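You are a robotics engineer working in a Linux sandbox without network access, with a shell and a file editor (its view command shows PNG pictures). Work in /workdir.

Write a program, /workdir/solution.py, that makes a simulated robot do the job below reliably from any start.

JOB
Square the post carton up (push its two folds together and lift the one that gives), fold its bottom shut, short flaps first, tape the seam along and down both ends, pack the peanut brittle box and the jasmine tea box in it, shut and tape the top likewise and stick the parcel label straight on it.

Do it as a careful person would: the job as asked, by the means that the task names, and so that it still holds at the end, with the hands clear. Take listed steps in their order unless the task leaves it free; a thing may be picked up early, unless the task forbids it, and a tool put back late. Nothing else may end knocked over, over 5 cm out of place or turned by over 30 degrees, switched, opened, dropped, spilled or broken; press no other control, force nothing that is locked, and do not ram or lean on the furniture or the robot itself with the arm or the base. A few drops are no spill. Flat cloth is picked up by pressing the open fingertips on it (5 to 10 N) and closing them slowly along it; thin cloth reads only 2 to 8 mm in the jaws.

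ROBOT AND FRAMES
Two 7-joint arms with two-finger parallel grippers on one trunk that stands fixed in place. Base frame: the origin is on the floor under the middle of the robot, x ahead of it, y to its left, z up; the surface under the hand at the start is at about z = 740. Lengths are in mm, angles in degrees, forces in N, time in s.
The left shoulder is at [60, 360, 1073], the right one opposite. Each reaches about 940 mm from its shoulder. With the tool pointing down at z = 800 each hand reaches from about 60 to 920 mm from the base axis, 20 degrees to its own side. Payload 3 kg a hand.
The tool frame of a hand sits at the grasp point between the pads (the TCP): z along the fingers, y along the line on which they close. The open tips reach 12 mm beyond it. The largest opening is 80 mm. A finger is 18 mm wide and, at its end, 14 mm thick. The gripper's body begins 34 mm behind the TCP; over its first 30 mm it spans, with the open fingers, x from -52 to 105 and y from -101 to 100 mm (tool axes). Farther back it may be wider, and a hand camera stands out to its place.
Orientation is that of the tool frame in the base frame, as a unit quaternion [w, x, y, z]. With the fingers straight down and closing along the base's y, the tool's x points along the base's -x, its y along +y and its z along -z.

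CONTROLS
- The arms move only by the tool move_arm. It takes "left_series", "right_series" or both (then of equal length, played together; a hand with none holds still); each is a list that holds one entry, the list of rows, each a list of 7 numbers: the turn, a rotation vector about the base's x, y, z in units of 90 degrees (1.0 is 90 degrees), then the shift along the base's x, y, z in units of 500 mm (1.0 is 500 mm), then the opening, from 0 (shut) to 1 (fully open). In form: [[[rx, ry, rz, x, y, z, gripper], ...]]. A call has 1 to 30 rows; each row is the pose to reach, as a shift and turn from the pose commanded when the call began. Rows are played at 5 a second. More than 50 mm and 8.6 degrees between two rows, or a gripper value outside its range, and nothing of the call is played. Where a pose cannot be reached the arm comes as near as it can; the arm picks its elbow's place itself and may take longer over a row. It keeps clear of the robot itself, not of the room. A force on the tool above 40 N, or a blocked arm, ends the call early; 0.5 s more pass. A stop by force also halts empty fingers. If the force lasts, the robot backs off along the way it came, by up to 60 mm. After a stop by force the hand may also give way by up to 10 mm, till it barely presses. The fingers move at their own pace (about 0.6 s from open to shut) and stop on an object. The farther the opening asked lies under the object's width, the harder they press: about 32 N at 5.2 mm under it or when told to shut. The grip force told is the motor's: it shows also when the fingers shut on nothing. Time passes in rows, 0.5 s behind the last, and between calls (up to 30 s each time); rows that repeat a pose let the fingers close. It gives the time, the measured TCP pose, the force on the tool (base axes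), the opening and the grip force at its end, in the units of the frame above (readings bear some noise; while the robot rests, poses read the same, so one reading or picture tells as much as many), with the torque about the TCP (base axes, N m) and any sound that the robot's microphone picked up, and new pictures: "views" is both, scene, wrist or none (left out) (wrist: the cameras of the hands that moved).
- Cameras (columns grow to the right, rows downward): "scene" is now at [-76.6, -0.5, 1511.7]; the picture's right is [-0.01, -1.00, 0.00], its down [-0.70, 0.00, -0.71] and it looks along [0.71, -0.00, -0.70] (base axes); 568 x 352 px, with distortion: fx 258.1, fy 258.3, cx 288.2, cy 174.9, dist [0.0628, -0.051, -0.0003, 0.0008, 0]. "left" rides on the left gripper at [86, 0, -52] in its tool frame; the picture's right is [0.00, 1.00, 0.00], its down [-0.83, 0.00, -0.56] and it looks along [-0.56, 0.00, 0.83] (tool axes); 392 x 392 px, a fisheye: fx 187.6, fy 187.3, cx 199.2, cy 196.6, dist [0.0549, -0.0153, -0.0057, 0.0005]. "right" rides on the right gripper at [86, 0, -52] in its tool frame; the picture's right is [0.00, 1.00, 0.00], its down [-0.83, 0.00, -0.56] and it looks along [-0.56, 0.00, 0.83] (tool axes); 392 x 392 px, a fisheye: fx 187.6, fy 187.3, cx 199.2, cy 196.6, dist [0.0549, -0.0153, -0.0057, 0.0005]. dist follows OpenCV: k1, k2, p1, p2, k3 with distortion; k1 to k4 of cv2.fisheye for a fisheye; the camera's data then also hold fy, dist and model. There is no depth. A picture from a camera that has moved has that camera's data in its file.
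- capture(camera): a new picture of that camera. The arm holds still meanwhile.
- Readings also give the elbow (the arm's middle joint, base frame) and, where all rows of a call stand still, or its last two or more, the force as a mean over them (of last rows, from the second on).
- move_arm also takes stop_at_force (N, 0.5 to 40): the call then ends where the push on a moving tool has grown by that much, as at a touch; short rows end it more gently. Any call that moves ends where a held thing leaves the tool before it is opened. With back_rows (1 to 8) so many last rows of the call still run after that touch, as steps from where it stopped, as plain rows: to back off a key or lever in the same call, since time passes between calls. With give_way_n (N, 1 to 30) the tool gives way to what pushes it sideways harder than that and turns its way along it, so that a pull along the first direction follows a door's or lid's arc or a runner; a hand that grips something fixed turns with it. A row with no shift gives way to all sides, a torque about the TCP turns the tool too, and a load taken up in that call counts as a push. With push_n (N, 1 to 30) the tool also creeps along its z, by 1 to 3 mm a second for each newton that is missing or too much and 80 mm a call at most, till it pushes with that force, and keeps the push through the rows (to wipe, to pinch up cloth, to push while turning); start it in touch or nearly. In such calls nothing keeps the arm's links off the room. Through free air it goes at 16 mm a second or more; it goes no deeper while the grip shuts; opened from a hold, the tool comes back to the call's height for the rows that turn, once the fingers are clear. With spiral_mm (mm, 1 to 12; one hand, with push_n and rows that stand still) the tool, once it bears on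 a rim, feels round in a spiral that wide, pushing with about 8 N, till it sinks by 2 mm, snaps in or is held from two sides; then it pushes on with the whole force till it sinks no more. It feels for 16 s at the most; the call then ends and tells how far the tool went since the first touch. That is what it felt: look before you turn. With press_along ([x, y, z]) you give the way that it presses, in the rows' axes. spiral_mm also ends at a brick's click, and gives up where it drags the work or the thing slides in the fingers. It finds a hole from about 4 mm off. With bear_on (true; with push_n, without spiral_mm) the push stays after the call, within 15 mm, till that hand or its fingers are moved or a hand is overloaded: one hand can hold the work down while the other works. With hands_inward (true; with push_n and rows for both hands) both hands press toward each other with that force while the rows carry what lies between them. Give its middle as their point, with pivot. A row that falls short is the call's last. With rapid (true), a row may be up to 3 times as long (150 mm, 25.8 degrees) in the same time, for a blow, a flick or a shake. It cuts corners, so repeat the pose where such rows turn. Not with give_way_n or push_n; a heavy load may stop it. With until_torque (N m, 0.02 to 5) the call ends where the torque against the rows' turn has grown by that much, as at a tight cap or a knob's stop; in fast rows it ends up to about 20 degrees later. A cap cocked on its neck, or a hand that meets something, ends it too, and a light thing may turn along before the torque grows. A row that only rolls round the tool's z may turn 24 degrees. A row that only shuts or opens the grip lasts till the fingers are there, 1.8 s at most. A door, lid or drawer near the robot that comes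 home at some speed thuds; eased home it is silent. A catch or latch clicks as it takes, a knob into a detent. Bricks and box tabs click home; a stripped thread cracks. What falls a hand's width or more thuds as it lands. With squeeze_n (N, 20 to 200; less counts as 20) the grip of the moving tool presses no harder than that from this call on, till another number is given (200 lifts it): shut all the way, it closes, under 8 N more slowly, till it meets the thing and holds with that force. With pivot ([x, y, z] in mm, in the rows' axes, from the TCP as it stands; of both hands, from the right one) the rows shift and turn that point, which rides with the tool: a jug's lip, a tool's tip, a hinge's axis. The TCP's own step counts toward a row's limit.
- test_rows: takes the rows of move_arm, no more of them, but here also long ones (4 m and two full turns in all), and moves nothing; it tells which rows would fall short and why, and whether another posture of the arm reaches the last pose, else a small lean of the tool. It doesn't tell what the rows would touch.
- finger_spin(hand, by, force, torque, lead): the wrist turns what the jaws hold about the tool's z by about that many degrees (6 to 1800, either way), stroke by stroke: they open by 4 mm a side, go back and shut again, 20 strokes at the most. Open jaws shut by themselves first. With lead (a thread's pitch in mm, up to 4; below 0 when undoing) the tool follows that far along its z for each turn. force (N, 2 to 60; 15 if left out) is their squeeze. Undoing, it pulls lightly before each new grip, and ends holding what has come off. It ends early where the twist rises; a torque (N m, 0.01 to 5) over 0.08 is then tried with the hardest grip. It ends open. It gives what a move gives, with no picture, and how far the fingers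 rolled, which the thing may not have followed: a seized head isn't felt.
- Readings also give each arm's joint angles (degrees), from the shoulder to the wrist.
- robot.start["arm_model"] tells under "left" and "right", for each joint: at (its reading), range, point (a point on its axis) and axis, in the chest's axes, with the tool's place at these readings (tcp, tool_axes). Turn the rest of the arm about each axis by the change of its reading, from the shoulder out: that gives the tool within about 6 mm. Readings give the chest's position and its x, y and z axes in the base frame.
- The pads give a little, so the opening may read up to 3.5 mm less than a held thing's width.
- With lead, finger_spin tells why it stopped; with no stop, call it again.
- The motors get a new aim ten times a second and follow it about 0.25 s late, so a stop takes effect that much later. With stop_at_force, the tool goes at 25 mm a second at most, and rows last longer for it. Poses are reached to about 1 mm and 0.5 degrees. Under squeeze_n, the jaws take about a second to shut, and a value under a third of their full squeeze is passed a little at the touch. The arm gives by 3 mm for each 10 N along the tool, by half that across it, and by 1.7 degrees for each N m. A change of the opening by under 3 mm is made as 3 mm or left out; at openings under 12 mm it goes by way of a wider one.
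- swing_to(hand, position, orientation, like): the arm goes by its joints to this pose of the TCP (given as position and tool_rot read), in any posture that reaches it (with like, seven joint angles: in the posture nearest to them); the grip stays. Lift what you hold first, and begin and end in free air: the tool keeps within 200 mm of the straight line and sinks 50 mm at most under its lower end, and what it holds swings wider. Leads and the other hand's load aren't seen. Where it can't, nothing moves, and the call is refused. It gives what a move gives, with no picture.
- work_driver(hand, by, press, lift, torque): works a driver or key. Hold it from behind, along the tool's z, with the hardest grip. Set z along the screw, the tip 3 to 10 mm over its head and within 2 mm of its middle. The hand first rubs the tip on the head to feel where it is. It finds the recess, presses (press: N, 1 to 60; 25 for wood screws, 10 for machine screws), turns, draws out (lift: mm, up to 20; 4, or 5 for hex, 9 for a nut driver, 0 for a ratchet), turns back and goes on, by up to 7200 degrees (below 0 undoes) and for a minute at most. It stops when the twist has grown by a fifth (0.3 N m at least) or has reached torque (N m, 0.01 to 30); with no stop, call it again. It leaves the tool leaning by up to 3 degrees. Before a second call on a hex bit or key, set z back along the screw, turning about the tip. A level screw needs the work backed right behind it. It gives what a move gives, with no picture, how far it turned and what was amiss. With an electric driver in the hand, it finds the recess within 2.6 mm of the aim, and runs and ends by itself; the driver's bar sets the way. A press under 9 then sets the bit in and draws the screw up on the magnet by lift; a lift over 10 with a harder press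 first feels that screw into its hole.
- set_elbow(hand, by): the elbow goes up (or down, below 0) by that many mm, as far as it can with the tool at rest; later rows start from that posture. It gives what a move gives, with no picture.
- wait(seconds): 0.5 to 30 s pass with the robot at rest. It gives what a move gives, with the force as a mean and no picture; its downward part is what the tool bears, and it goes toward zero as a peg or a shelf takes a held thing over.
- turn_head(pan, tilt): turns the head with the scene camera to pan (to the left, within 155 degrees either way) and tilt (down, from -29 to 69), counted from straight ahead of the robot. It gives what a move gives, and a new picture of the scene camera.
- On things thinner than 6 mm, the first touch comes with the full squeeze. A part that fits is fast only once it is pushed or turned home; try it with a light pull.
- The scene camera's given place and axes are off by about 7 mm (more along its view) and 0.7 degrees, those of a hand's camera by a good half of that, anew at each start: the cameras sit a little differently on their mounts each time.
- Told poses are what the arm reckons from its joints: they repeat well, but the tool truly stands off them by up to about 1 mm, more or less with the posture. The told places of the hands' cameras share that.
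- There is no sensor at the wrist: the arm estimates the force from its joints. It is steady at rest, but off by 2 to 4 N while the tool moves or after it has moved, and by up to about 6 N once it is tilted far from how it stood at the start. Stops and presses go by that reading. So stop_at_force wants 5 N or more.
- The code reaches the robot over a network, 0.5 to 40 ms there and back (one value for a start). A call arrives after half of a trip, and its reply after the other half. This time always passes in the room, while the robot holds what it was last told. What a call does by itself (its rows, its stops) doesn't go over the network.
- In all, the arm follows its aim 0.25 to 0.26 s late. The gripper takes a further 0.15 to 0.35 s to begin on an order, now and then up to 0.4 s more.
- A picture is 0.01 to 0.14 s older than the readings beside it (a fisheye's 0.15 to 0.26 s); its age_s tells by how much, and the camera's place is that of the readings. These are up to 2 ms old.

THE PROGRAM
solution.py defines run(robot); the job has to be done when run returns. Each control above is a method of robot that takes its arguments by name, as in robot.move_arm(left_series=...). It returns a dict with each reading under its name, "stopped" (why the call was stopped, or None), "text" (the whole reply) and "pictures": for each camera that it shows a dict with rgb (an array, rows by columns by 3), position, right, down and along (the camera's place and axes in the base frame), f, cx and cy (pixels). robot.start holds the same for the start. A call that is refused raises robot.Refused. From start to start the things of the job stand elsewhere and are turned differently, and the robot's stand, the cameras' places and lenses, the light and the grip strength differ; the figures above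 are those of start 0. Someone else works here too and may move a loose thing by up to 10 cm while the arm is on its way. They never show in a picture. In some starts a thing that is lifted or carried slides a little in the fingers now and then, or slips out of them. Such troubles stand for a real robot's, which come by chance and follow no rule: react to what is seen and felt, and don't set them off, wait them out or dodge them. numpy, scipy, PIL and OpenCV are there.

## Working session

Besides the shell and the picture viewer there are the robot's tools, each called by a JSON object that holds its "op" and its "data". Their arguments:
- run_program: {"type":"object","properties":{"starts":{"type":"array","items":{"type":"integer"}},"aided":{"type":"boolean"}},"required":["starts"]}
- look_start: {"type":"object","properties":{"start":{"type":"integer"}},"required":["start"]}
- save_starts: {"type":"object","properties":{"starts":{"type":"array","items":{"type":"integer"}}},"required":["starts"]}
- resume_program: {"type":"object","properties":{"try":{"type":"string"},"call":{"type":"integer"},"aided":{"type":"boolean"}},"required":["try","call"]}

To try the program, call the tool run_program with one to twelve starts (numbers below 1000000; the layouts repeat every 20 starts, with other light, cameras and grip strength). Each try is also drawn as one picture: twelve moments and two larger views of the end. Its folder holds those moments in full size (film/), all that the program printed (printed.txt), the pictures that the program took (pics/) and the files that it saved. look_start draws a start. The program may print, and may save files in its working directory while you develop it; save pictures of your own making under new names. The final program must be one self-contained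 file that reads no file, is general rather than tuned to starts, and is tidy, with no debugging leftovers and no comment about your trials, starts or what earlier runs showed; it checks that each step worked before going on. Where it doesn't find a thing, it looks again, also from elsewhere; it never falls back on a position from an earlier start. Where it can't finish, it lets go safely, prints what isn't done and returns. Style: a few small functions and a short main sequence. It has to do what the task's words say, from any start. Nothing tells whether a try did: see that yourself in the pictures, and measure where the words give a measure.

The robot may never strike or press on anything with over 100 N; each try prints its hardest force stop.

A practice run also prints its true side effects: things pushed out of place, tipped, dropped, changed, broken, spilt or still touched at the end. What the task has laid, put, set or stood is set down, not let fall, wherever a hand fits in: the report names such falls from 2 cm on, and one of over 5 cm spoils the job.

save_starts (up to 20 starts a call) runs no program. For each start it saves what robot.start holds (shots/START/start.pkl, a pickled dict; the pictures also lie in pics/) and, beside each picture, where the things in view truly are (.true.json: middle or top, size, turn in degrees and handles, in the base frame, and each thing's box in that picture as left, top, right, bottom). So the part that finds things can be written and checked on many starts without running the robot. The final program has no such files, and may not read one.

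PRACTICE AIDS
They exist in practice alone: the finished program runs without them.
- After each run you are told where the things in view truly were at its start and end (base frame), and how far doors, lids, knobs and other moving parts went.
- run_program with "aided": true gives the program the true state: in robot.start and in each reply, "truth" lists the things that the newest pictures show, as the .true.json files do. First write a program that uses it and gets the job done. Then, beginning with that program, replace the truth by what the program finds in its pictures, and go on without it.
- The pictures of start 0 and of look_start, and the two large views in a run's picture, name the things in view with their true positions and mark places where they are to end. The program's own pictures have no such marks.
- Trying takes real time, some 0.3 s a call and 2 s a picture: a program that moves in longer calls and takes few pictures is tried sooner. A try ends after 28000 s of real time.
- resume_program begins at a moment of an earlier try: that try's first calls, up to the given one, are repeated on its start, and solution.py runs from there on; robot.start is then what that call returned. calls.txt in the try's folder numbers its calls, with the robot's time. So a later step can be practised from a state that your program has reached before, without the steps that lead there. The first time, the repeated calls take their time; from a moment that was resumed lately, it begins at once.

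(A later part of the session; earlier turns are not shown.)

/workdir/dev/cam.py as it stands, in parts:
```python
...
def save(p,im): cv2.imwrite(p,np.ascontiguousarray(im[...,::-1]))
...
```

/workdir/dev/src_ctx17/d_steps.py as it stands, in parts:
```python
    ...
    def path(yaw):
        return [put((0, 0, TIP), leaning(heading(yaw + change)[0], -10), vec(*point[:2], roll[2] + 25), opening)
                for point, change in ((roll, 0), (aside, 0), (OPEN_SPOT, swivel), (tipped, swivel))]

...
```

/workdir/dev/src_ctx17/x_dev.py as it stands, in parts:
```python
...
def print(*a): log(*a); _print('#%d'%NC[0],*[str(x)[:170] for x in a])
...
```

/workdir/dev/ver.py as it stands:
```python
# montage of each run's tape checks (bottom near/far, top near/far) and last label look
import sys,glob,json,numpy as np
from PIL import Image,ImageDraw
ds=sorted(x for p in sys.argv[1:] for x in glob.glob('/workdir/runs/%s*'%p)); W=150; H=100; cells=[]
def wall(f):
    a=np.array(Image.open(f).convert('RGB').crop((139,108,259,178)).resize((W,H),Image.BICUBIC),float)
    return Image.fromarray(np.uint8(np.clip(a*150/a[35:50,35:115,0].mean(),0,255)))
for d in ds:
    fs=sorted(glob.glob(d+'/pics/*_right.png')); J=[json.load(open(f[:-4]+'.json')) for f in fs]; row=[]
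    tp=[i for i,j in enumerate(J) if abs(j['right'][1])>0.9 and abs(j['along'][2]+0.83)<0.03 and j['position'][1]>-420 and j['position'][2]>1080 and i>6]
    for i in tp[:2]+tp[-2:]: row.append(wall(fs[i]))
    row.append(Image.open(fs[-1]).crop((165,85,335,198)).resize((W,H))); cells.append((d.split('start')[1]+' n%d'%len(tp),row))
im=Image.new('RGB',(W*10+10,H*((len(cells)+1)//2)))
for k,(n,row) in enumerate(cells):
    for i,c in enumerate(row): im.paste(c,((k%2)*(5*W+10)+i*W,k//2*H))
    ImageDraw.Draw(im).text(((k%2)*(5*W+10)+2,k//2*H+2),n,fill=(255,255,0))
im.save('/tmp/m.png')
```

View /tmp/m2.png

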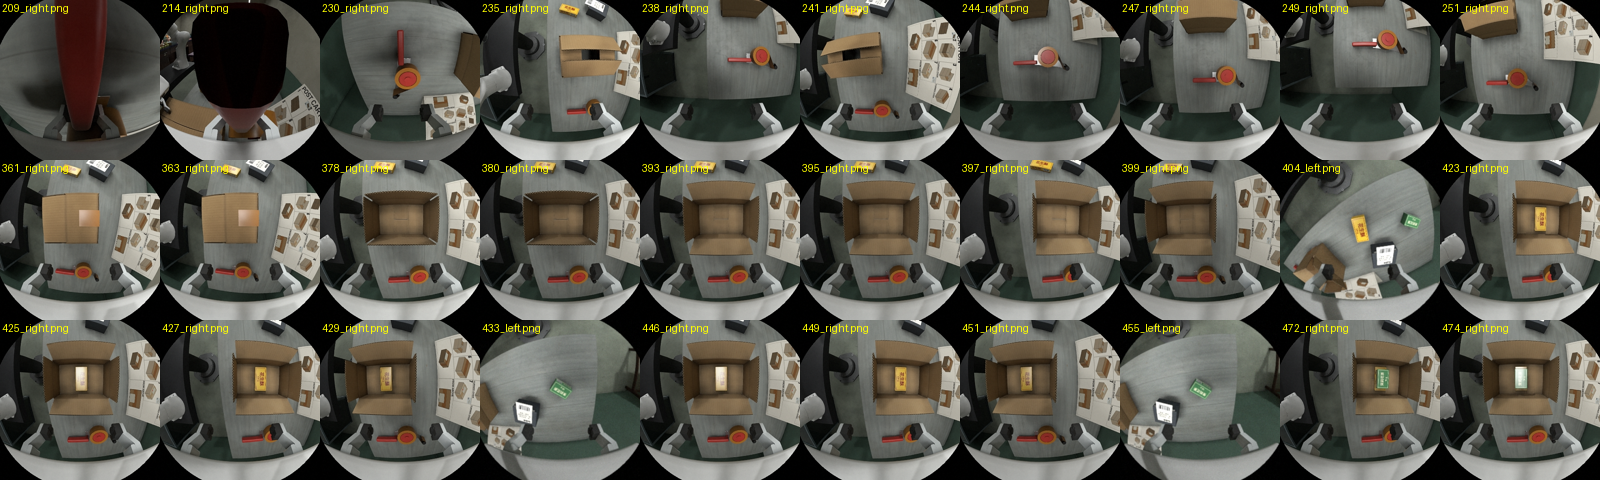

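{"op": "run_program", "data": {"starts": [312,313,314,315,316,317,318,319,426,431,449,466], "aided": false}}

```text
start 312: the program ran to its end; ended at 1102 s after 544 calls; force stops 0; side effects: none; picture: runs/159_start312/film.png
truly, at the start (base frame, mm): post carton middle [607.0, -178.0, 742.0], turned -95.0 degrees; peanut brittle box middle [595.0, 42.0, 758.0], turned 167.0 degrees; post carton inside top [563.0, -174.0, 818.0], turned -95.0 degrees; jasmine tea box middle [639.0, 143.0, 760.0], turned 43.0 degrees; parcel label middle [785.0, 123.0, 815.0], turned -80.0 degrees; label feeder middle [811.0, 128.0, 777.0], turned -80.0 degrees; post carton back wall middle [594.0, -327.0, 751.0], turned to 178.0 degrees (shut 90.0, open 0.0); post carton back top flap middle [683.0, -335.0, 751.0], turned to 0.0 degrees (shut 90.0, open 0.0); post carton back bottom flap middle [506.0, -319.0, 751.0], turned to 0.0 degrees (shut 90.0, open 0.0); post carton left wall middle [610.0, -143.0, 748.0], turned to 2.0 degrees (shut 90.0, open 0.0); post carton front top flap middle [696.0, -186.0, 742.0], turned to 0.0 degrees (shut 90.0, open 0.0); post carton left top flap middle [695.0, -150.0, 748.0], turned to 0.0 degrees (shut 90.0, open 0.0); post carton front bottom flap middle [519.0, -170.0, 742.0], turned to 0.0 degrees (shut 90.0, open 0.0); post carton left bottom flap middle [526.0, -135.0, 748.0], turned to 0.0 degrees (shut 90.0, open 0.0); red tape gun middle [682.0, -541.0, 769.0], turned 23.0 degrees; leaflet middle [988.0, -250.0, 873.0], turned -86.0 degrees
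truly, at the end (base frame, mm): post carton middle [613.0, -312.0, 792.0], turned -173.0 degrees; parcel label middle [599.0, -208.0, 845.0], turned -83.0 degrees; post carton right top flap middle [531.0, -244.0, 839.0], turned to 89.8 degrees (shut 90.0, open 0.0)
truly, parts that move: post carton back wall turns from 90 (shut) to 0 (open) degrees: 178 at the start, 47.2 to 178 on the way, 90.2 at the end; post carton back top flap turns from 90 (shut) to 0 (open) degrees: 0 at the start, -62.4 to 90.3 on the way, 90.2 at the end; post carton back bottom flap turns from 90 (shut) to 0 (open) degrees: 0 at the start, -2.1 to 90.3 on the way, 90 at the end; post carton left wall turns from 90 (shut) to 0 (open) degrees: 2 at the start, 2 to 132.8 on the way, 89.8 at the end; post carton front top flap turns from 90 (shut) to 0 (open) degrees: 0 at the start, -61.9 to 90.3 on the way, 90.1 at the end; post carton left top flap turns from 90 (shut) to 0 (open) degrees: 0 at the start, 0 to 123.3 on the way, 89.8 at the end; post carton front bottom flap turns from 90 (shut) to 0 (open) degrees: 0 at the start, -1.5 to 90.3 on the way, 90 at the end; post carton left bottom flap turns from 90 (shut) to 0 (open) degrees: 0 at the start, 0 to 119.1 on the way, 89.7 at the end

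start 313: the program ran to its end; ended at 1147 s after 556 calls; force stops 0; side effects: none; picture: runs/159_start313/film.png
truly, at the start (base frame, mm): post carton middle [616.0, -299.0, 742.0], turned -87.0 degrees; peanut brittle box middle [540.0, -72.0, 758.0], turned -21.0 degrees; post carton inside top [571.0, -302.0, 818.0], turned -87.0 degrees; jasmine tea box middle [554.0, 116.0, 760.0], turned -18.0 degrees; parcel label middle [695.0, -13.0, 815.0], turned -69.0 degrees; post carton back bottom flap middle [536.0, -454.0, 751.0], turned to 0.0 degrees (shut 90.0, open 0.0); post carton back wall middle [625.0, -449.0, 751.0], turned to 178.0 degrees (shut 90.0, open 0.0); label feeder middle [719.0, -4.0, 777.0], turned -69.0 degrees; post carton front bottom flap middle [527.0, -304.0, 742.0], turned to 0.0 degrees (shut 90.0, open 0.0); post carton left bottom flap middle [529.0, -269.0, 748.0], turned to 0.0 degrees (shut 90.0, open 0.0); post carton back top flap middle [713.0, -443.0, 751.0], turned to 0.0 degrees (shut 90.0, open 0.0); post carton left wall middle [614.0, -264.0, 748.0], turned to 2.0 degrees (shut 90.0, open 0.0); red tape gun middle [614.0, -665.0, 769.0], turned 27.0 degrees; post carton front top flap middle [705.0, -294.0, 742.0], turned to 0.0 degrees (shut 90.0, open 0.0); post carton left top flap middle [699.0, -259.0, 748.0], turned to 0.0 degrees (shut 90.0, open 0.0)
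truly, at the end (base frame, mm): post carton middle [615.0, -314.0, 792.0], turned -174.0 degrees; parcel label middle [607.0, -209.0, 845.0], turned -83.0 degrees; red tape gun middle [616.0, -664.0, 769.0], turned 27.0 degrees; post carton right top flap middle [533.0, -246.0, 839.0], turned to 89.9 degrees (shut 90.0, open 0.0)
truly, parts that move: post carton back bottom flap turns from 90 (shut) to 0 (open) degrees: 0 at the start, -2.1 to 90.3 on the way, 90 at the end; post carton back wall turns from 90 (shut) to 0 (open) degrees: 178 at the start, 46.6 to 178 on the way, 90.3 at the end; post carton front bottom flap turns from 90 (shut) to 0 (open) degrees: 0 at the start, -1.5 to 90.3 on the way, 90 at the end; post carton left bottom flap turns from 90 (shut) to 0 (open) degrees: 0 at the start, 0 to 122.6 on the way, 89.7 at the end; post carton back top flap turns from 90 (shut) to 0 (open) degrees: 0 at the start, -61.5 to 90.3 on the way, 90.2 at the end; post carton left wall turns from 90 (shut) to 0 (open) degrees: 2 at the start, 2 to 133.4 on the way, 89.7 at the end; post carton front top flap turns from 90 (shut) to 0 (open) degrees: 0 at the start, -62.9 to 90.3 on the way, 90.1 at the end; post carton left top flap turns from 90 (shut) to 0 (open) degrees: 0 at the start, 0 to 124.3 on the way, 89.9 at the end

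start 314: the program ran to its end; ended at 1190 s after 580 calls; force stops 0; side effects: none; picture: runs/159_start314/film.png
truly, at the start (base frame, mm): post carton middle [592.0, -275.0, 742.0], turned -90.0 degrees; peanut brittle box middle [436.0, -30.0, 758.0], turned 89.0 degrees; post carton inside top [548.0, -275.0, 818.0], turned -90.0 degrees; jasmine tea box middle [548.0, 25.0, 760.0], turned -169.0 degrees; parcel label middle [667.0, -20.0, 815.0], turned -90.0 degrees; post carton back bottom flap middle [503.0, -425.0, 751.0], turned to 0.0 degrees (shut 90.0, open 0.0); post carton front bottom flap middle [503.0, -275.0, 742.0], turned to 0.0 degrees (shut 90.0, open 0.0); post carton left bottom flap middle [507.0, -240.0, 748.0], turned to 0.0 degrees (shut 90.0, open 0.0); post carton back wall middle [592.0, -425.0, 751.0], turned to 178.0 degrees (shut 90.0, open 0.0); post carton left wall middle [592.0, -240.0, 748.0], turned to 2.0 degrees (shut 90.0, open 0.0); label feeder middle [693.0, -20.0, 777.0], turned -90.0 degrees; post carton back top flap middle [681.0, -425.0, 751.0], turned to 0.0 degrees (shut 90.0, open 0.0); post carton left top flap middle [677.0, -240.0, 748.0], turned to 0.0 degrees (shut 90.0, open 0.0); post carton front top flap middle [681.0, -275.0, 742.0], turned to 0.0 degrees (shut 90.0, open 0.0)
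truly, at the end (base frame, mm): post carton middle [614.0, -315.0, 792.0], turned -173.0 degrees; parcel label middle [602.0, -210.0, 845.0], turned -82.0 degrees; red tape gun middle [602.0, -686.0, 769.0], turned 10.0 degrees; post carton right top flap middle [531.0, -248.0, 839.0], turned to 89.8 degrees (shut 90.0, open 0.0)
truly, parts that move: post carton back bottom flap turns from 90 (shut) to 0 (open) degrees: 0 at the start, -2.2 to 90.3 on the way, 90 at the end; post carton front bottom flap turns from 90 (shut) to 0 (open) degrees: 0 at the start, -1.5 to 90.3 on the way, 90 at the end; post carton left bottom flap turns from 90 (shut) to 0 (open) degrees: 0 at the start, 0 to 119.9 on the way, 89.7 at the end; post carton back wall turns from 90 (shut) to 0 (open) degrees: 178 at the start, 46.7 to 178 on the way, 90.2 at the end; post carton left wall turns from 90 (shut) to 0 (open) degrees: 2 at the start, 2 to 133.3 on the way, 89.8 at the end; post carton back top flap turns from 90 (shut) to 0 (open) degrees: 0 at the start, -61.3 to 90.3 on the way, 90.2 at the end; post carton left top flap turns from 90 (shut) to 0 (open) degrees: 0 at the start, -0.1 to 124 on the way, 89.8 at the end; post carton front top flap turns from 90 (shut) to 0 (open) degrees: 0 at the start, -62.3 to 90.3 on the way, 90.2 at the end
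Backing off: stopped (left hand): the held thing left the tool; the commanded pose is now the measured one

start 315: the program ran to its end; ended at 1147 s after 557 calls; force stops 0; side effects: none; picture: runs/159_start315/film.png
truly, at the start (base frame, mm): post carton middle [632.0, -263.0, 742.0], turned -74.0 degrees; peanut brittle box middle [564.0, -52.0, 758.0], turned -21.0 degrees; post carton inside top [589.0, -276.0, 818.0], turned -74.0 degrees; jasmine tea box middle [552.0, 80.0, 760.0], turned 7.0 degrees; parcel label middle [728.0, -17.0, 815.0], turned -79.0 degrees; label feeder middle [753.0, -13.0, 777.0], turned -79.0 degrees; post carton left bottom flap middle [541.0, -253.0, 748.0], turned to 0.0 degrees (shut 90.0, open 0.0); post carton front bottom flap middle [547.0, -288.0, 742.0], turned to 0.0 degrees (shut 90.0, open 0.0); post carton back bottom flap middle [589.0, -432.0, 751.0], turned to 0.0 degrees (shut 90.0, open 0.0); post carton left wall middle [622.0, -230.0, 748.0], turned to 2.0 degrees (shut 90.0, open 0.0); post carton back wall middle [674.0, -407.0, 751.0], turned to 178.0 degrees (shut 90.0, open 0.0); post carton left top flap middle [704.0, -206.0, 748.0], turned to 0.0 degrees (shut 90.0, open 0.0); post carton front top flap middle [717.0, -238.0, 742.0], turned to 0.0 degrees (shut 90.0, open 0.0)
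truly, at the end (base frame, mm): post carton middle [614.0, -314.0, 792.0], turned -172.0 degrees; parcel label middle [602.0, -208.0, 845.0], turned -82.0 degrees; post carton right top flap middle [531.0, -248.0, 839.0], turned to 89.8 degrees (shut 90.0, open 0.0)
truly, parts that move: post carton left bottom flap turns from 90 (shut) to 0 (open) degrees: 0 at the start, 0 to 120.1 on the way, 89.7 at the end; post carton front bottom flap turns from 90 (shut) to 0 (open) degrees: 0 at the start, -1.5 to 90.3 on the way, 90 at the end; post carton back bottom flap turns from 90 (shut) to 0 (open) degrees: 0 at the start, -2.2 to 90.3 on the way, 90 at the end; post carton left wall turns from 90 (shut) to 0 (open) degrees: 2 at the start, 2 to 133.1 on the way, 89.8 at the end; post carton back wall turns from 90 (shut) to 0 (open) degrees: 178 at the start, 46.9 to 178 on the way, 90.2 at the end; post carton left top flap turns from 90 (shut) to 0 (open) degrees: 0 at the start, -0.1 to 122.6 on the way, 89.8 at the end; post carton front top flap turns from 90 (shut) to 0 (open) degrees: 0 at the start, -62.8 to 90.3 on the way, 90.2 at the end; post carton back top flap turns from 90 (shut) to 0 (open) degrees: 0 at the start, -60.7 to 90.3 on the way, 90.1 at the end

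start 316: the program ran to its end; ended at 1163 s after 555 calls; force stops 0; side effects: none; picture: runs/159_start316/film.png
truly, at the start (base frame, mm): post carton middle [654.0, -165.0, 742.0], turned -95.0 degrees; peanut brittle box middle [580.0, 50.0, 758.0], turned 161.0 degrees; post carton inside top [610.0, -161.0, 818.0], turned -95.0 degrees; jasmine tea box middle [602.0, 135.0, 760.0], turned -3.0 degrees; parcel label middle [767.0, 80.0, 815.0], turned -90.0 degrees; post carton back bottom flap middle [552.0, -306.0, 751.0], turned to 0.0 degrees (shut 90.0, open 0.0); post carton front bottom flap middle [566.0, -156.0, 742.0], turned to 0.0 degrees (shut 90.0, open 0.0); post carton left bottom flap middle [573.0, -122.0, 748.0], turned to 0.0 degrees (shut 90.0, open 0.0); post carton back wall middle [640.0, -314.0, 751.0], turned to 178.0 degrees (shut 90.0, open 0.0); post carton left wall middle [658.0, -130.0, 748.0], turned to 2.0 degrees (shut 90.0, open 0.0); label feeder middle [793.0, 80.0, 777.0], turned -90.0 degrees; post carton back top flap middle [729.0, -322.0, 751.0], turned to 0.0 degrees (shut 90.0, open 0.0); post carton front top flap middle [743.0, -173.0, 742.0], turned to 0.0 degrees (shut 90.0, open 0.0); post carton left top flap middle [742.0, -138.0, 748.0], turned to 0.0 degrees (shut 90.0, open 0.0)
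truly, at the end (base frame, mm): post carton middle [624.0, -315.0, 792.0], turned -172.0 degrees; parcel label middle [609.0, -211.0, 845.0], turned -82.0 degrees; post carton right top flap middle [541.0, -249.0, 839.0], turned to 89.8 degrees (shut 90.0, open 0.0)
truly, parts that move: post carton back bottom flap turns from 90 (shut) to 0 (open) degrees: 0 at the start, -2.1 to 90.3 on the way, 90 at the end; post carton front bottom flap turns from 90 (shut) to 0 (open) degrees: 0 at the start, -1.5 to 90.3 on the way, 90 at the end; post carton left bottom flap turns from 90 (shut) to 0 (open) degrees: 0 at the start, 0 to 123.7 on the way, 89.7 at the end; post carton back wall turns from 90 (shut) to 0 (open) degrees: 178 at the start, 47 to 178 on the way, 90.2 at the end; post carton left wall turns from 90 (shut) to 0 (open) degrees: 2 at the start, 2 to 133 on the way, 89.8 at the end; post carton back top flap turns from 90 (shut) to 0 (open) degrees: 0 at the start, -60.7 to 90.3 on the way, 90.1 at the end; post carton front top flap turns from 90 (shut) to 0 (open) degrees: 0 at the start, -62.5 to 90.3 on the way, 90.1 at the end; post carton left top flap turns from 90 (shut) to 0 (open) degrees: 0 at the start, -0.1 to 124.8 on the way, 89.8 at the end

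start 317: the program ran to its end; ended at 1204 s after 598 calls; force stops 0; side effects: none; picture: runs/159_start317/film.png
truly, at the start (base frame, mm): post carton middle [568.0, -318.0, 742.0], turned -92.0 degrees; peanut brittle box middle [529.0, -88.0, 758.0], turned -25.0 degrees; post carton inside top [523.0, -316.0, 818.0], turned -92.0 degrees; jasmine tea box middle [524.0, 17.0, 760.0], turned -83.0 degrees; parcel label middle [662.0, 17.0, 815.0], turned -69.0 degrees; label feeder middle [686.0, 26.0, 777.0], turned -69.0 degrees; post carton front bottom flap middle [479.0, -314.0, 742.0], turned to 0.0 degrees (shut 90.0, open 0.0); post carton left bottom flap middle [484.0, -279.0, 748.0], turned to 0.0 degrees (shut 90.0, open 0.0); post carton back bottom flap middle [473.0, -464.0, 751.0], turned to 0.0 degrees (shut 90.0, open 0.0); post carton left wall middle [569.0, -283.0, 748.0], turned to 2.0 degrees (shut 90.0, open 0.0); post carton back wall middle [562.0, -467.0, 751.0], turned to 178.0 degrees (shut 90.0, open 0.0); post carton left top flap middle [654.0, -286.0, 748.0], turned to 0.0 degrees (shut 90.0, open 0.0); post carton front top flap middle [657.0, -321.0, 742.0], turned to 0.0 degrees (shut 90.0, open 0.0); post carton back top flap middle [651.0, -471.0, 751.0], turned to 0.0 degrees (shut 90.0, open 0.0)
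truly, at the end (base frame, mm): post carton middle [610.0, -309.0, 792.0], turned -174.0 degrees; parcel label middle [599.0, -203.0, 845.0], turned -84.0 degrees
truly, parts that move: post carton front bottom flap turns from 90 (shut) to 0 (open) degrees: 0 at the start, -1.5 to 90.3 on the way, 90 at the end; post carton left bottom flap turns from 90 (shut) to 0 (open) degrees: 0 at the start, 0 to 122.4 on the way, 89.7 at the end; post carton back bottom flap turns from 90 (shut) to 0 (open) degrees: 0 at the start, -2.1 to 90.3 on the way, 90 at the end; post carton left wall turns from 90 (shut) to 0 (open) degrees: 2 at the start, 2 to 133.1 on the way, 89.8 at the end; post carton back wall turns from 90 (shut) to 0 (open) degrees: 178 at the start, 46.9 to 178 on the way, 90.2 at the end; post carton left top flap turns from 90 (shut) to 0 (open) degrees: 0 at the start, -0.1 to 123.4 on the way, 89.8 at the end; post carton front top flap turns from 90 (shut) to 0 (open) degrees: 0 at the start, -63.1 to 90.3 on the way, 90.1 at the end; post carton back top flap turns from 90 (shut) to 0 (open) degrees: 0 at the start, -61.1 to 90.3 on the way, 90.2 at the end
Backing off: the flat carton is not to be seen

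start 318: the program ran to its end; ended at 1174 s after 594 calls; force stops 0; side effects: none; picture: runs/159_start318/film.png
truly, at the start (base frame, mm): post carton middle [620.0, -99.0, 742.0], turned -96.0 degrees; peanut brittle box middle [409.0, 51.0, 758.0], turned 112.0 degrees; post carton inside top [575.0, -95.0, 818.0], turned -96.0 degrees; jasmine tea box middle [398.0, 187.0, 760.0], turned -109.0 degrees; parcel label middle [532.0, 170.0, 815.0], turned -65.0 degrees; label feeder middle [555.0, 181.0, 777.0], turned -65.0 degrees; post carton back wall middle [605.0, -249.0, 751.0], turned to 178.0 degrees (shut 90.0, open 0.0); post carton back bottom flap middle [516.0, -240.0, 751.0], turned to 0.0 degrees (shut 90.0, open 0.0); post carton front bottom flap middle [531.0, -91.0, 742.0], turned to 0.0 degrees (shut 90.0, open 0.0); post carton back top flap middle [693.0, -257.0, 751.0], turned to 0.0 degrees (shut 90.0, open 0.0); post carton left wall middle [623.0, -64.0, 748.0], turned to 2.0 degrees (shut 90.0, open 0.0); post carton left bottom flap middle [539.0, -56.0, 748.0], turned to 0.0 degrees (shut 90.0, open 0.0); post carton front top flap middle [708.0, -108.0, 742.0], turned to 0.0 degrees (shut 90.0, open 0.0); post carton left top flap middle [708.0, -73.0, 748.0], turned to 0.0 degrees (shut 90.0, open 0.0); leaflet middle [910.0, -151.0, 873.0], turned -91.0 degrees; red tape gun middle [529.0, -521.0, 769.0], turned 5.0 degrees
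truly, at the end (base frame, mm): post carton middle [606.0, -310.0, 792.0], turned -174.0 degrees; parcel label middle [595.0, -204.0, 845.0], turned -84.0 degrees; red tape gun middle [530.0, -521.0, 769.0], turned 4.0 degrees; label feeder middle [555.0, 181.0, 777.0], turned -65.0 degrees; post carton right top flap middle [524.0, -241.0, 839.0], turned to 89.8 degrees (shut 90.0, open 0.0)
truly, parts that move: post carton back wall turns from 90 (shut) to 0 (open) degrees: 178 at the start, 46.9 to 178 on the way, 90.3 at the end; post carton back bottom flap turns from 90 (shut) to 0 (open) degrees: 0 at the start, -2.1 to 90.3 on the way, 90 at the end; post carton front bottom flap turns from 90 (shut) to 0 (open) degrees: 0 at the start, -1.5 to 90.3 on the way, 90 at the end; post carton back top flap turns from 90 (shut) to 0 (open) degrees: 0 at the start, -61.6 to 90.3 on the way, 90.1 at the end; post carton left wall turns from 90 (shut) to 0 (open) degrees: 2 at the start, 2 to 133.1 on the way, 89.7 at the end; post carton left bottom flap turns from 90 (shut) to 0 (open) degrees: 0 at the start, 0 to 121.1 on the way, 89.7 at the end; post carton front top flap turns from 90 (shut) to 0 (open) degrees: 0 at the start, -62.6 to 90.3 on the way, 90.1 at the end; post carton left top flap turns from 90 (shut) to 0 (open) degrees: 0 at the start, -0.1 to 123.6 on the way, 89.8 at the end
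Backing off: the jasmine tea box is not between the fingers

start 319: the program ran to its end; ended at 1157 s after 569 calls; force stops 0; side effects: none; picture: runs/159_start319/film.png
truly, at the start (base frame, mm): post carton middle [642.0, -225.0, 742.0], turned -90.0 degrees; peanut brittle box middle [614.0, 32.0, 758.0], turned -96.0 degrees; post carton inside top [597.0, -225.0, 818.0], turned -90.0 degrees; jasmine tea box middle [525.0, 179.0, 760.0], turned 162.0 degrees; parcel label middle [717.0, 30.0, 815.0], turned -90.0 degrees; post carton back bottom flap middle [553.0, -375.0, 751.0], turned to 0.0 degrees (shut 90.0, open 0.0); post carton front bottom flap middle [553.0, -225.0, 742.0], turned to 0.0 degrees (shut 90.0, open 0.0); post carton left bottom flap middle [557.0, -190.0, 748.0], turned to 0.0 degrees (shut 90.0, open 0.0); post carton back wall middle [642.0, -375.0, 751.0], turned to 178.0 degrees (shut 90.0, open 0.0); post carton left wall middle [642.0, -190.0, 748.0], turned to 2.0 degrees (shut 90.0, open 0.0); label feeder middle [743.0, 30.0, 777.0], turned -90.0 degrees; post carton back top flap middle [731.0, -375.0, 751.0], turned to 0.0 degrees (shut 90.0, open 0.0); post carton front top flap middle [731.0, -225.0, 742.0], turned to 0.0 degrees (shut 90.0, open 0.0); post carton left top flap middle [727.0, -190.0, 748.0], turned to 0.0 degrees (shut 90.0, open 0.0); red tape gun middle [651.0, -636.0, 769.0], turned 10.0 degrees
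truly, at the end (base frame, mm): post carton middle [615.0, -316.0, 792.0], turned -173.0 degrees; parcel label middle [602.0, -210.0, 845.0], turned -83.0 degrees; post carton right top flap middle [533.0, -248.0, 839.0], turned to 89.8 degrees (shut 90.0, open 0.0)
truly, parts that move: post carton back bottom flap turns from 90 (shut) to 0 (open) degrees: 0 at the start, -2.1 to 90.3 on the way, 90 at the end; post carton front bottom flap turns from 90 (shut) to 0 (open) degrees: 0 at the start, -1.5 to 90.3 on the way, 90 at the end; post carton left bottom flap turns from 90 (shut) to 0 (open) degrees: 0 at the start, 0 to 121 on the way, 89.7 at the end; post carton back wall turns from 90 (shut) to 0 (open) degrees: 178 at the start, 46.7 to 178 on the way, 90.2 at the end; post carton left wall turns from 90 (shut) to 0 (open) degrees: 2 at the start, 2 to 133.3 on the way, 89.8 at the end; post carton back top flap turns from 90 (shut) to 0 (open) degrees: 0 at the start, -60.7 to 90.3 on the way, 90.1 at the end; post carton front top flap turns from 90 (shut) to 0 (open) degrees: 0 at the start, -63.1 to 90.3 on the way, 90.1 at the end; post carton left top flap turns from 90 (shut) to 0 (open) degrees: 0 at the start, -0.1 to 124.3 on the way, 89.8 at the end
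Backing off: stopped in row 4 (left hand): the force on the tool changed by as much as was asked; the commanded pose now lies on the row's line, as far along as the tool got

start 426: the program ran to its end; ended at 1202 s after 595 calls; force stops 0; side effects: none; picture: runs/159_start426/film.png
truly, at the start (base frame, mm): post carton middle [653.0, -251.0, 742.0], turned -78.0 degrees; peanut brittle box middle [489.0, -53.0, 758.0], turned -86.0 degrees; post carton inside top [609.0, -260.0, 818.0], turned -78.0 degrees; jasmine tea box middle [535.0, 158.0, 760.0], turned -99.0 degrees; parcel label middle [639.0, 20.0, 815.0], turned -89.0 degrees; label feeder middle [665.0, 21.0, 777.0], turned -89.0 degrees; post carton back bottom flap middle [597.0, -416.0, 751.0], turned to 0.0 degrees (shut 90.0, open 0.0); post carton back wall middle [684.0, -398.0, 751.0], turned to 178.0 degrees (shut 90.0, open 0.0); post carton front bottom flap middle [566.0, -269.0, 742.0], turned to 0.0 degrees (shut 90.0, open 0.0); post carton left bottom flap middle [563.0, -234.0, 748.0], turned to 0.0 degrees (shut 90.0, open 0.0); post carton left wall middle [646.0, -217.0, 748.0], turned to 2.0 degrees (shut 90.0, open 0.0); post carton back top flap middle [771.0, -380.0, 751.0], turned to 0.0 degrees (shut 90.0, open 0.0); post carton front top flap middle [740.0, -233.0, 742.0], turned to 0.0 degrees (shut 90.0, open 0.0); post carton left top flap middle [729.0, -199.0, 748.0], turned to 0.0 degrees (shut 90.0, open 0.0); red tape gun middle [701.0, -674.0, 769.0], turned 29.0 degrees
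truly, at the end (base frame, mm): post carton middle [617.0, -313.0, 792.0], turned -172.0 degrees; parcel label middle [604.0, -208.0, 845.0], turned -81.0 degrees; post carton right top flap middle [533.0, -247.0, 839.0], turned to 89.8 degrees (shut 90.0, open 0.0)
truly, parts that move: post carton back bottom flap turns from 90 (shut) to 0 (open) degrees: 0 at the start, -2.1 to 90.3 on the way, 90 at the end; post carton back wall turns from 90 (shut) to 0 (open) degrees: 178 at the start, 46.6 to 178 on the way, 90.2 at the end; post carton front bottom flap turns from 90 (shut) to 0 (open) degrees: 0 at the start, -1.5 to 90.3 on the way, 90 at the end; post carton left bottom flap turns from 90 (shut) to 0 (open) degrees: 0 at the start, 0 to 120.9 on the way, 89.7 at the end; post carton left wall turns from 90 (shut) to 0 (open) degrees: 2 at the start, 2 to 133.4 on the way, 89.8 at the end; post carton back top flap turns from 90 (shut) to 0 (open) degrees: 0 at the start, -62 to 90.3 on the way, 90.1 at the end; post carton front top flap turns from 90 (shut) to 0 (open) degrees: 0 at the start, -62.2 to 90.3 on the way, 90 at the end; post carton left top flap turns from 90 (shut) to 0 (open) degrees: 0 at the start, 0 to 123.8 on the way, 89.8 at the end
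Backing off: stopped in row 25 (right hand): the held thing left the tool; the commanded pose is now the measured one

start 431: the program ran to its end; ended at 1124 s after 542 calls; force stops 0; side effects: none; picture: runs/159_start431/film.png
truly, at the start (base frame, mm): post carton middle [680.0, -215.0, 742.0], turned -108.0 degrees; peanut brittle box middle [585.0, -10.0, 758.0], turned 75.0 degrees; post carton inside top [637.0, -201.0, 818.0], turned -108.0 degrees; jasmine tea box middle [627.0, 165.0, 760.0], turned -163.0 degrees; parcel label middle [783.0, 34.0, 815.0], turned -75.0 degrees; label feeder middle [808.0, 41.0, 777.0], turned -75.0 degrees; post carton back bottom flap middle [548.0, -330.0, 751.0], turned to 0.0 degrees (shut 90.0, open 0.0); post carton back wall middle [633.0, -357.0, 751.0], turned to 178.0 degrees (shut 90.0, open 0.0); post carton front bottom flap middle [595.0, -187.0, 742.0], turned to 0.0 degrees (shut 90.0, open 0.0); post carton left bottom flap middle [610.0, -155.0, 748.0], turned to 0.0 degrees (shut 90.0, open 0.0); post carton left wall middle [691.0, -182.0, 748.0], turned to 2.0 degrees (shut 90.0, open 0.0); post carton back top flap middle [717.0, -385.0, 751.0], turned to 0.0 degrees (shut 90.0, open 0.0)
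truly, at the end (base frame, mm): post carton middle [623.0, -311.0, 792.0], turned -173.0 degrees; parcel label middle [607.0, -205.0, 845.0], turned -83.0 degrees
truly, parts that move: post carton back bottom flap turns from 90 (shut) to 0 (open) degrees: 0 at the start, -2.1 to 90.3 on the way, 90 at the end; post carton back wall turns from 90 (shut) to 0 (open) degrees: 178 at the start, 46.5 to 178 on the way, 90.1 at the end; post carton front bottom flap turns from 90 (shut) to 0 (open) degrees: 0 at the start, -1.5 to 90.3 on the way, 90 at the end; post carton left bottom flap turns from 90 (shut) to 0 (open) degrees: 0 at the start, 0 to 120.8 on the way, 89.7 at the end; post carton left wall turns from 90 (shut) to 0 (open) degrees: 2 at the start, 2 to 133.5 on the way, 89.9 at the end; post carton back top flap turns from 90 (shut) to 0 (open) degrees: 0 at the start, -61 to 90.3 on the way, 90.1 at the end; post carton right bottom flap turns from 90 (shut) to 0 (open) degrees: -0 at the start, -0 to 122.8 on the way, 89.7 at the end; post carton left top flap turns from 90 (shut) to 0 (open) degrees: 0 at the start, -0.1 to 121.8 on the way, 89.8 at the end

start 449: the program ran to its end; ended at 1219 s after 618 calls; force stops 0; side effects: none; picture: runs/159_start449/film.png
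truly, at the start (base frame, mm): post carton middle [569.0, -109.0, 742.0], turned -100.0 degrees; peanut brittle box middle [418.0, 150.0, 758.0], turned 177.0 degrees; post carton inside top [525.0, -101.0, 818.0], turned -100.0 degrees; jasmine tea box middle [502.0, 292.0, 760.0], turned -157.0 degrees; parcel label middle [584.0, 135.0, 815.0], turned -94.0 degrees; label feeder middle [609.0, 134.0, 777.0], turned -94.0 degrees; post carton back bottom flap middle [455.0, -241.0, 751.0], turned to 0.0 degrees (shut 90.0, open 0.0); post carton back wall middle [542.0, -256.0, 751.0], turned to 178.0 degrees (shut 90.0, open 0.0); post carton front bottom flap middle [482.0, -93.0, 742.0], turned to 0.0 degrees (shut 90.0, open 0.0); post carton back top flap middle [630.0, -272.0, 751.0], turned to 0.0 degrees (shut 90.0, open 0.0); post carton left bottom flap middle [492.0, -59.0, 748.0], turned to 0.0 degrees (shut 90.0, open 0.0); post carton left wall middle [575.0, -74.0, 748.0], turned to 2.0 degrees (shut 90.0, open 0.0); red tape gun middle [499.0, -435.0, 769.0], turned -6.0 degrees; post carton front top flap middle [656.0, -125.0, 742.0], turned to 0.0 degrees (shut 90.0, open 0.0); post carton left top flap middle [659.0, -90.0, 748.0], turned to 0.0 degrees (shut 90.0, open 0.0); leaflet middle [824.0, -150.0, 873.0], turned -92.0 degrees
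truly, at the end (base frame, mm): post carton middle [559.0, -294.0, 792.0], turned -167.0 degrees; parcel label middle [544.0, -188.0, 845.0], turned -76.0 degrees; red tape gun middle [499.0, -435.0, 769.0], turned -7.0 degrees; post carton right top flap middle [470.0, -237.0, 839.0], turned to 89.9 degrees (shut 90.0, open 0.0); post carton front top flap middle [551.0, -257.0, 843.0], turned to 90.2 degrees (shut 90.0, open 0.0)
truly, parts that move: post carton back bottom flap turns from 90 (shut) to 0 (open) degrees: 0 at the start, -2.1 to 90.3 on the way, 90 at the end; post carton back wall turns from 90 (shut) to 0 (open) degrees: 178 at the start, 46.6 to 178 on the way, 90.2 at the end; post carton front bottom flap turns from 90 (shut) to 0 (open) degrees: 0 at the start, -1.5 to 90.3 on the way, 90 at the end; post carton back top flap turns from 90 (shut) to 0 (open) degrees: 0 at the start, -60.2 to 90.3 on the way, 90.2 at the end; post carton left bottom flap turns from 90 (shut) to 0 (open) degrees: 0 at the start, 0 to 123.6 on the way, 89.7 at the end; post carton left wall turns from 90 (shut) to 0 (open) degrees: 2 at the start, 2 to 133.4 on the way, 89.8 at the end; post carton front top flap turns from 90 (shut) to 0 (open) degrees: 0 at the start, -63.5 to 90.3 on the way, 90.2 at the end; post carton left top flap turns from 90 (shut) to 0 (open) degrees: 0 at the start, -0.1 to 123.4 on the way, 89.9 at the end
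Backing off: stopped in row 26 (right hand): the held thing left the tool; the commanded pose is now the measured one

start 466: the program ran to its end; ended at 1155 s after 559 calls; force stops 1, the hardest at 40 N; side effects: none; picture: runs/159_start466/film.png
truly, at the start (base frame, mm): post carton middle [653.0, -251.0, 742.0], turned -78.0 degrees; peanut brittle box middle [489.0, -53.0, 758.0], turned -86.0 degrees; post carton inside top [609.0, -260.0, 818.0], turned -78.0 degrees; jasmine tea box middle [535.0, 158.0, 760.0], turned -99.0 degrees; parcel label middle [639.0, 20.0, 815.0], turned -89.0 degrees; label feeder middle [665.0, 21.0, 777.0], turned -89.0 degrees; post carton left bottom flap middle [563.0, -234.0, 748.0], turned to 0.0 degrees (shut 90.0, open 0.0); post carton front bottom flap middle [566.0, -269.0, 742.0], turned to 0.0 degrees (shut 90.0, open 0.0); post carton back bottom flap middle [597.0, -416.0, 751.0], turned to 0.0 degrees (shut 90.0, open 0.0); post carton left wall middle [646.0, -217.0, 748.0], turned to 2.0 degrees (shut 90.0, open 0.0); post carton back wall middle [684.0, -398.0, 751.0], turned to 178.0 degrees (shut 90.0, open 0.0)
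truly, at the end (base frame, mm): post carton middle [615.0, -315.0, 792.0], turned -173.0 degrees; parcel label middle [600.0, -211.0, 845.0], turned -84.0 degrees; post carton right top flap middle [533.0, -247.0, 839.0], turned to 89.8 degrees (shut 90.0, open 0.0)
truly, parts that move: post carton left bottom flap turns from 90 (shut) to 0 (open) degrees: 0 at the start, 0 to 120.4 on the way, 89.7 at the end; post carton front bottom flap turns from 90 (shut) to 0 (open) degrees: 0 at the start, -1.5 to 90.3 on the way, 90 at the end; post carton back bottom flap turns from 90 (shut) to 0 (open) degrees: 0 at the start, -2.1 to 90.3 on the way, 90 at the end; post carton left wall turns from 90 (shut) to 0 (open) degrees: 2 at the start, 2 to 132.8 on the way, 89.7 at the end; post carton back wall turns from 90 (shut) to 0 (open) degrees: 178 at the start, 47.2 to 178 on the way, 90.3 at the end; post carton left top flap turns from 90 (shut) to 0 (open) degrees: 0 at the start, -0.1 to 124.4 on the way, 89.8 at the end; post carton back top flap turns from 90 (shut) to 0 (open) degrees: 0 at the start, -61.5 to 90.3 on the way, 90.1 at the end; post carton front top flap turns from 90 (shut) to 0 (open) degrees: 0 at the start, -62 to 90.3 on the way, 90 at the end
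```

```bash
cd /workdir; python3 dev/ver.py 159; grep -l "Not done" runs/159_*/printed.txt; for s in 314 317 318 319 426 449; do echo $s $(grep wait runs/159_start$s/calls.txt); done; cmp solution.py runs/159_start466/solution.py && echo same
```

```text
314 309 641.6 s wait
317 31 37.2 s wait
318 324 648.8 s wait
319 42 54.0 s wait
426 462 978.5 s wait
449 474 985.8 s wait
same
```

View /tmp/m.png

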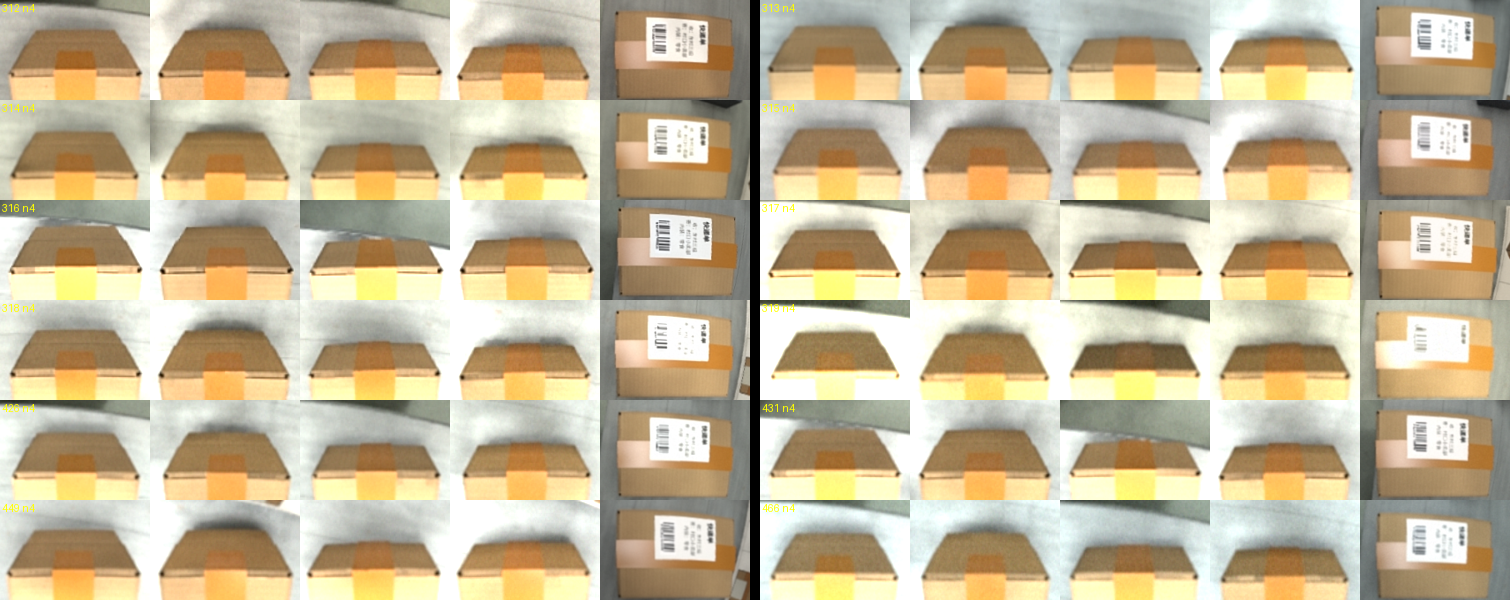

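```bash
cd /workdir; python3 - <<'E'
import glob,json,numpy as np,os
from PIL import Image,ImageDraw
ev=[('158',302),('158',304),('158',306),('158',311),('159',426),('159',449),('159',314),('159',318)]
im=Image.new('RGB',(10*150,4*150))
for k,(r,s) in enumerate(ev):
    d='runs/%s_start%d'%(r,s)
    L=[l.split() for l in open(d+'/calls.txt').read().strip().split('\n')]
    w=[i for i,l in enumerate(L) if l[-1]=='wait'][0]
    ncap=sum(l[-1] in('capture','turn_head') for l in L[:w])
    fs=sorted(glob.glob(d+'/pics/*.png'))[3:]
    sel=fs[ncap-1:ncap+4] if s not in (314,318) else [fs[ncap-1],fs[ncap],fs[ncap+3],fs[ncap+4],fs[ncap+6]]
    print(s,[' '.join(l) for l in L[w-4:w+1]])
    for i,f in enumerate(sel):
        c=Image.open(f).convert('RGB').resize((150,150)); ImageDraw.Draw(c).text((2,2),'%d %s'%(s,os.path.basename(f)[:-4]),fill=(255,255,0)); im.paste(c,((k%2*5+i)*150,k//2*150))
im.save('/tmp/m2.png')
# packed cartons: the picture with most green among the right-camera pictures from above the carton
ds=sorted(glob.glob('runs/158_*')+glob.glob('runs/159_*'))
im=Image.new('RGB',(8*170,3*150))
for k,d in enumerate(ds):
    best=None
    for f in sorted(glob.glob(d+'/pics/*_right.png'))[25:]:
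        a=np.array(Image.open(f).convert('RGB'),float)[130:240,150:250]
        g=((a[...,1]>1.25*a[...,0])&(a[...,1]>1.1*a[...,2])&(a[...,1]>50)).sum()
        if best is None or g>best[0]: best=g,f
    c=Image.open(best[1]).convert('RGB').crop((100,95,300,271)).resize((170,150)); ImageDraw.Draw(c).text((2,2),d[-3:],fill=(255,255,0)); im.paste(c,(k%8*170,k//8*150))
im.save('/tmp/m3.png')
E
```

```text
302 ['423 878.2 s move_arm', '424 880.1 s move_arm', '425 880.2 s capture', '426 882.7 s move_arm', '427 884.2 s wait']
304 ['190 382.3 s move_arm', '191 387.4 s move_arm', '192 389.7 s move_arm', '193 394.2 s move_arm', '194 395.7 s wait']
306 ['207 421.6 s move_arm', '208 426.8 s move_arm', '209 429.2 s move_arm', '210 434.6 s move_arm', '211 436.1 s wait']
311 ['209 415.0 s move_arm', '210 420.1 s move_arm', '211 422.5 s move_arm', '212 429.1 s move_arm', '213 430.6 s wait']
426 ['458 964.2 s move_arm', '459 969.3 s move_arm', '460 971.6 s move_arm', '461 977.0 s move_arm', '462 978.5 s wait']
449 ['470 971.4 s move_arm', '471 976.5 s move_arm', '472 978.8 s move_arm', '473 984.2 s move_arm', '474 985.8 s wait']
314 ['305 633.1 s move_arm', '306 635.8 s move_arm', '307 638.3 s move_arm', '308 640.1 s swing_to', '309 641.6 s wait']
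318 ['320 642.5 s move_arm', '321 644.2 s move_arm', '322 645.5 s move_arm', '323 647.3 s move_arm', '324 648.8 s wait']
```

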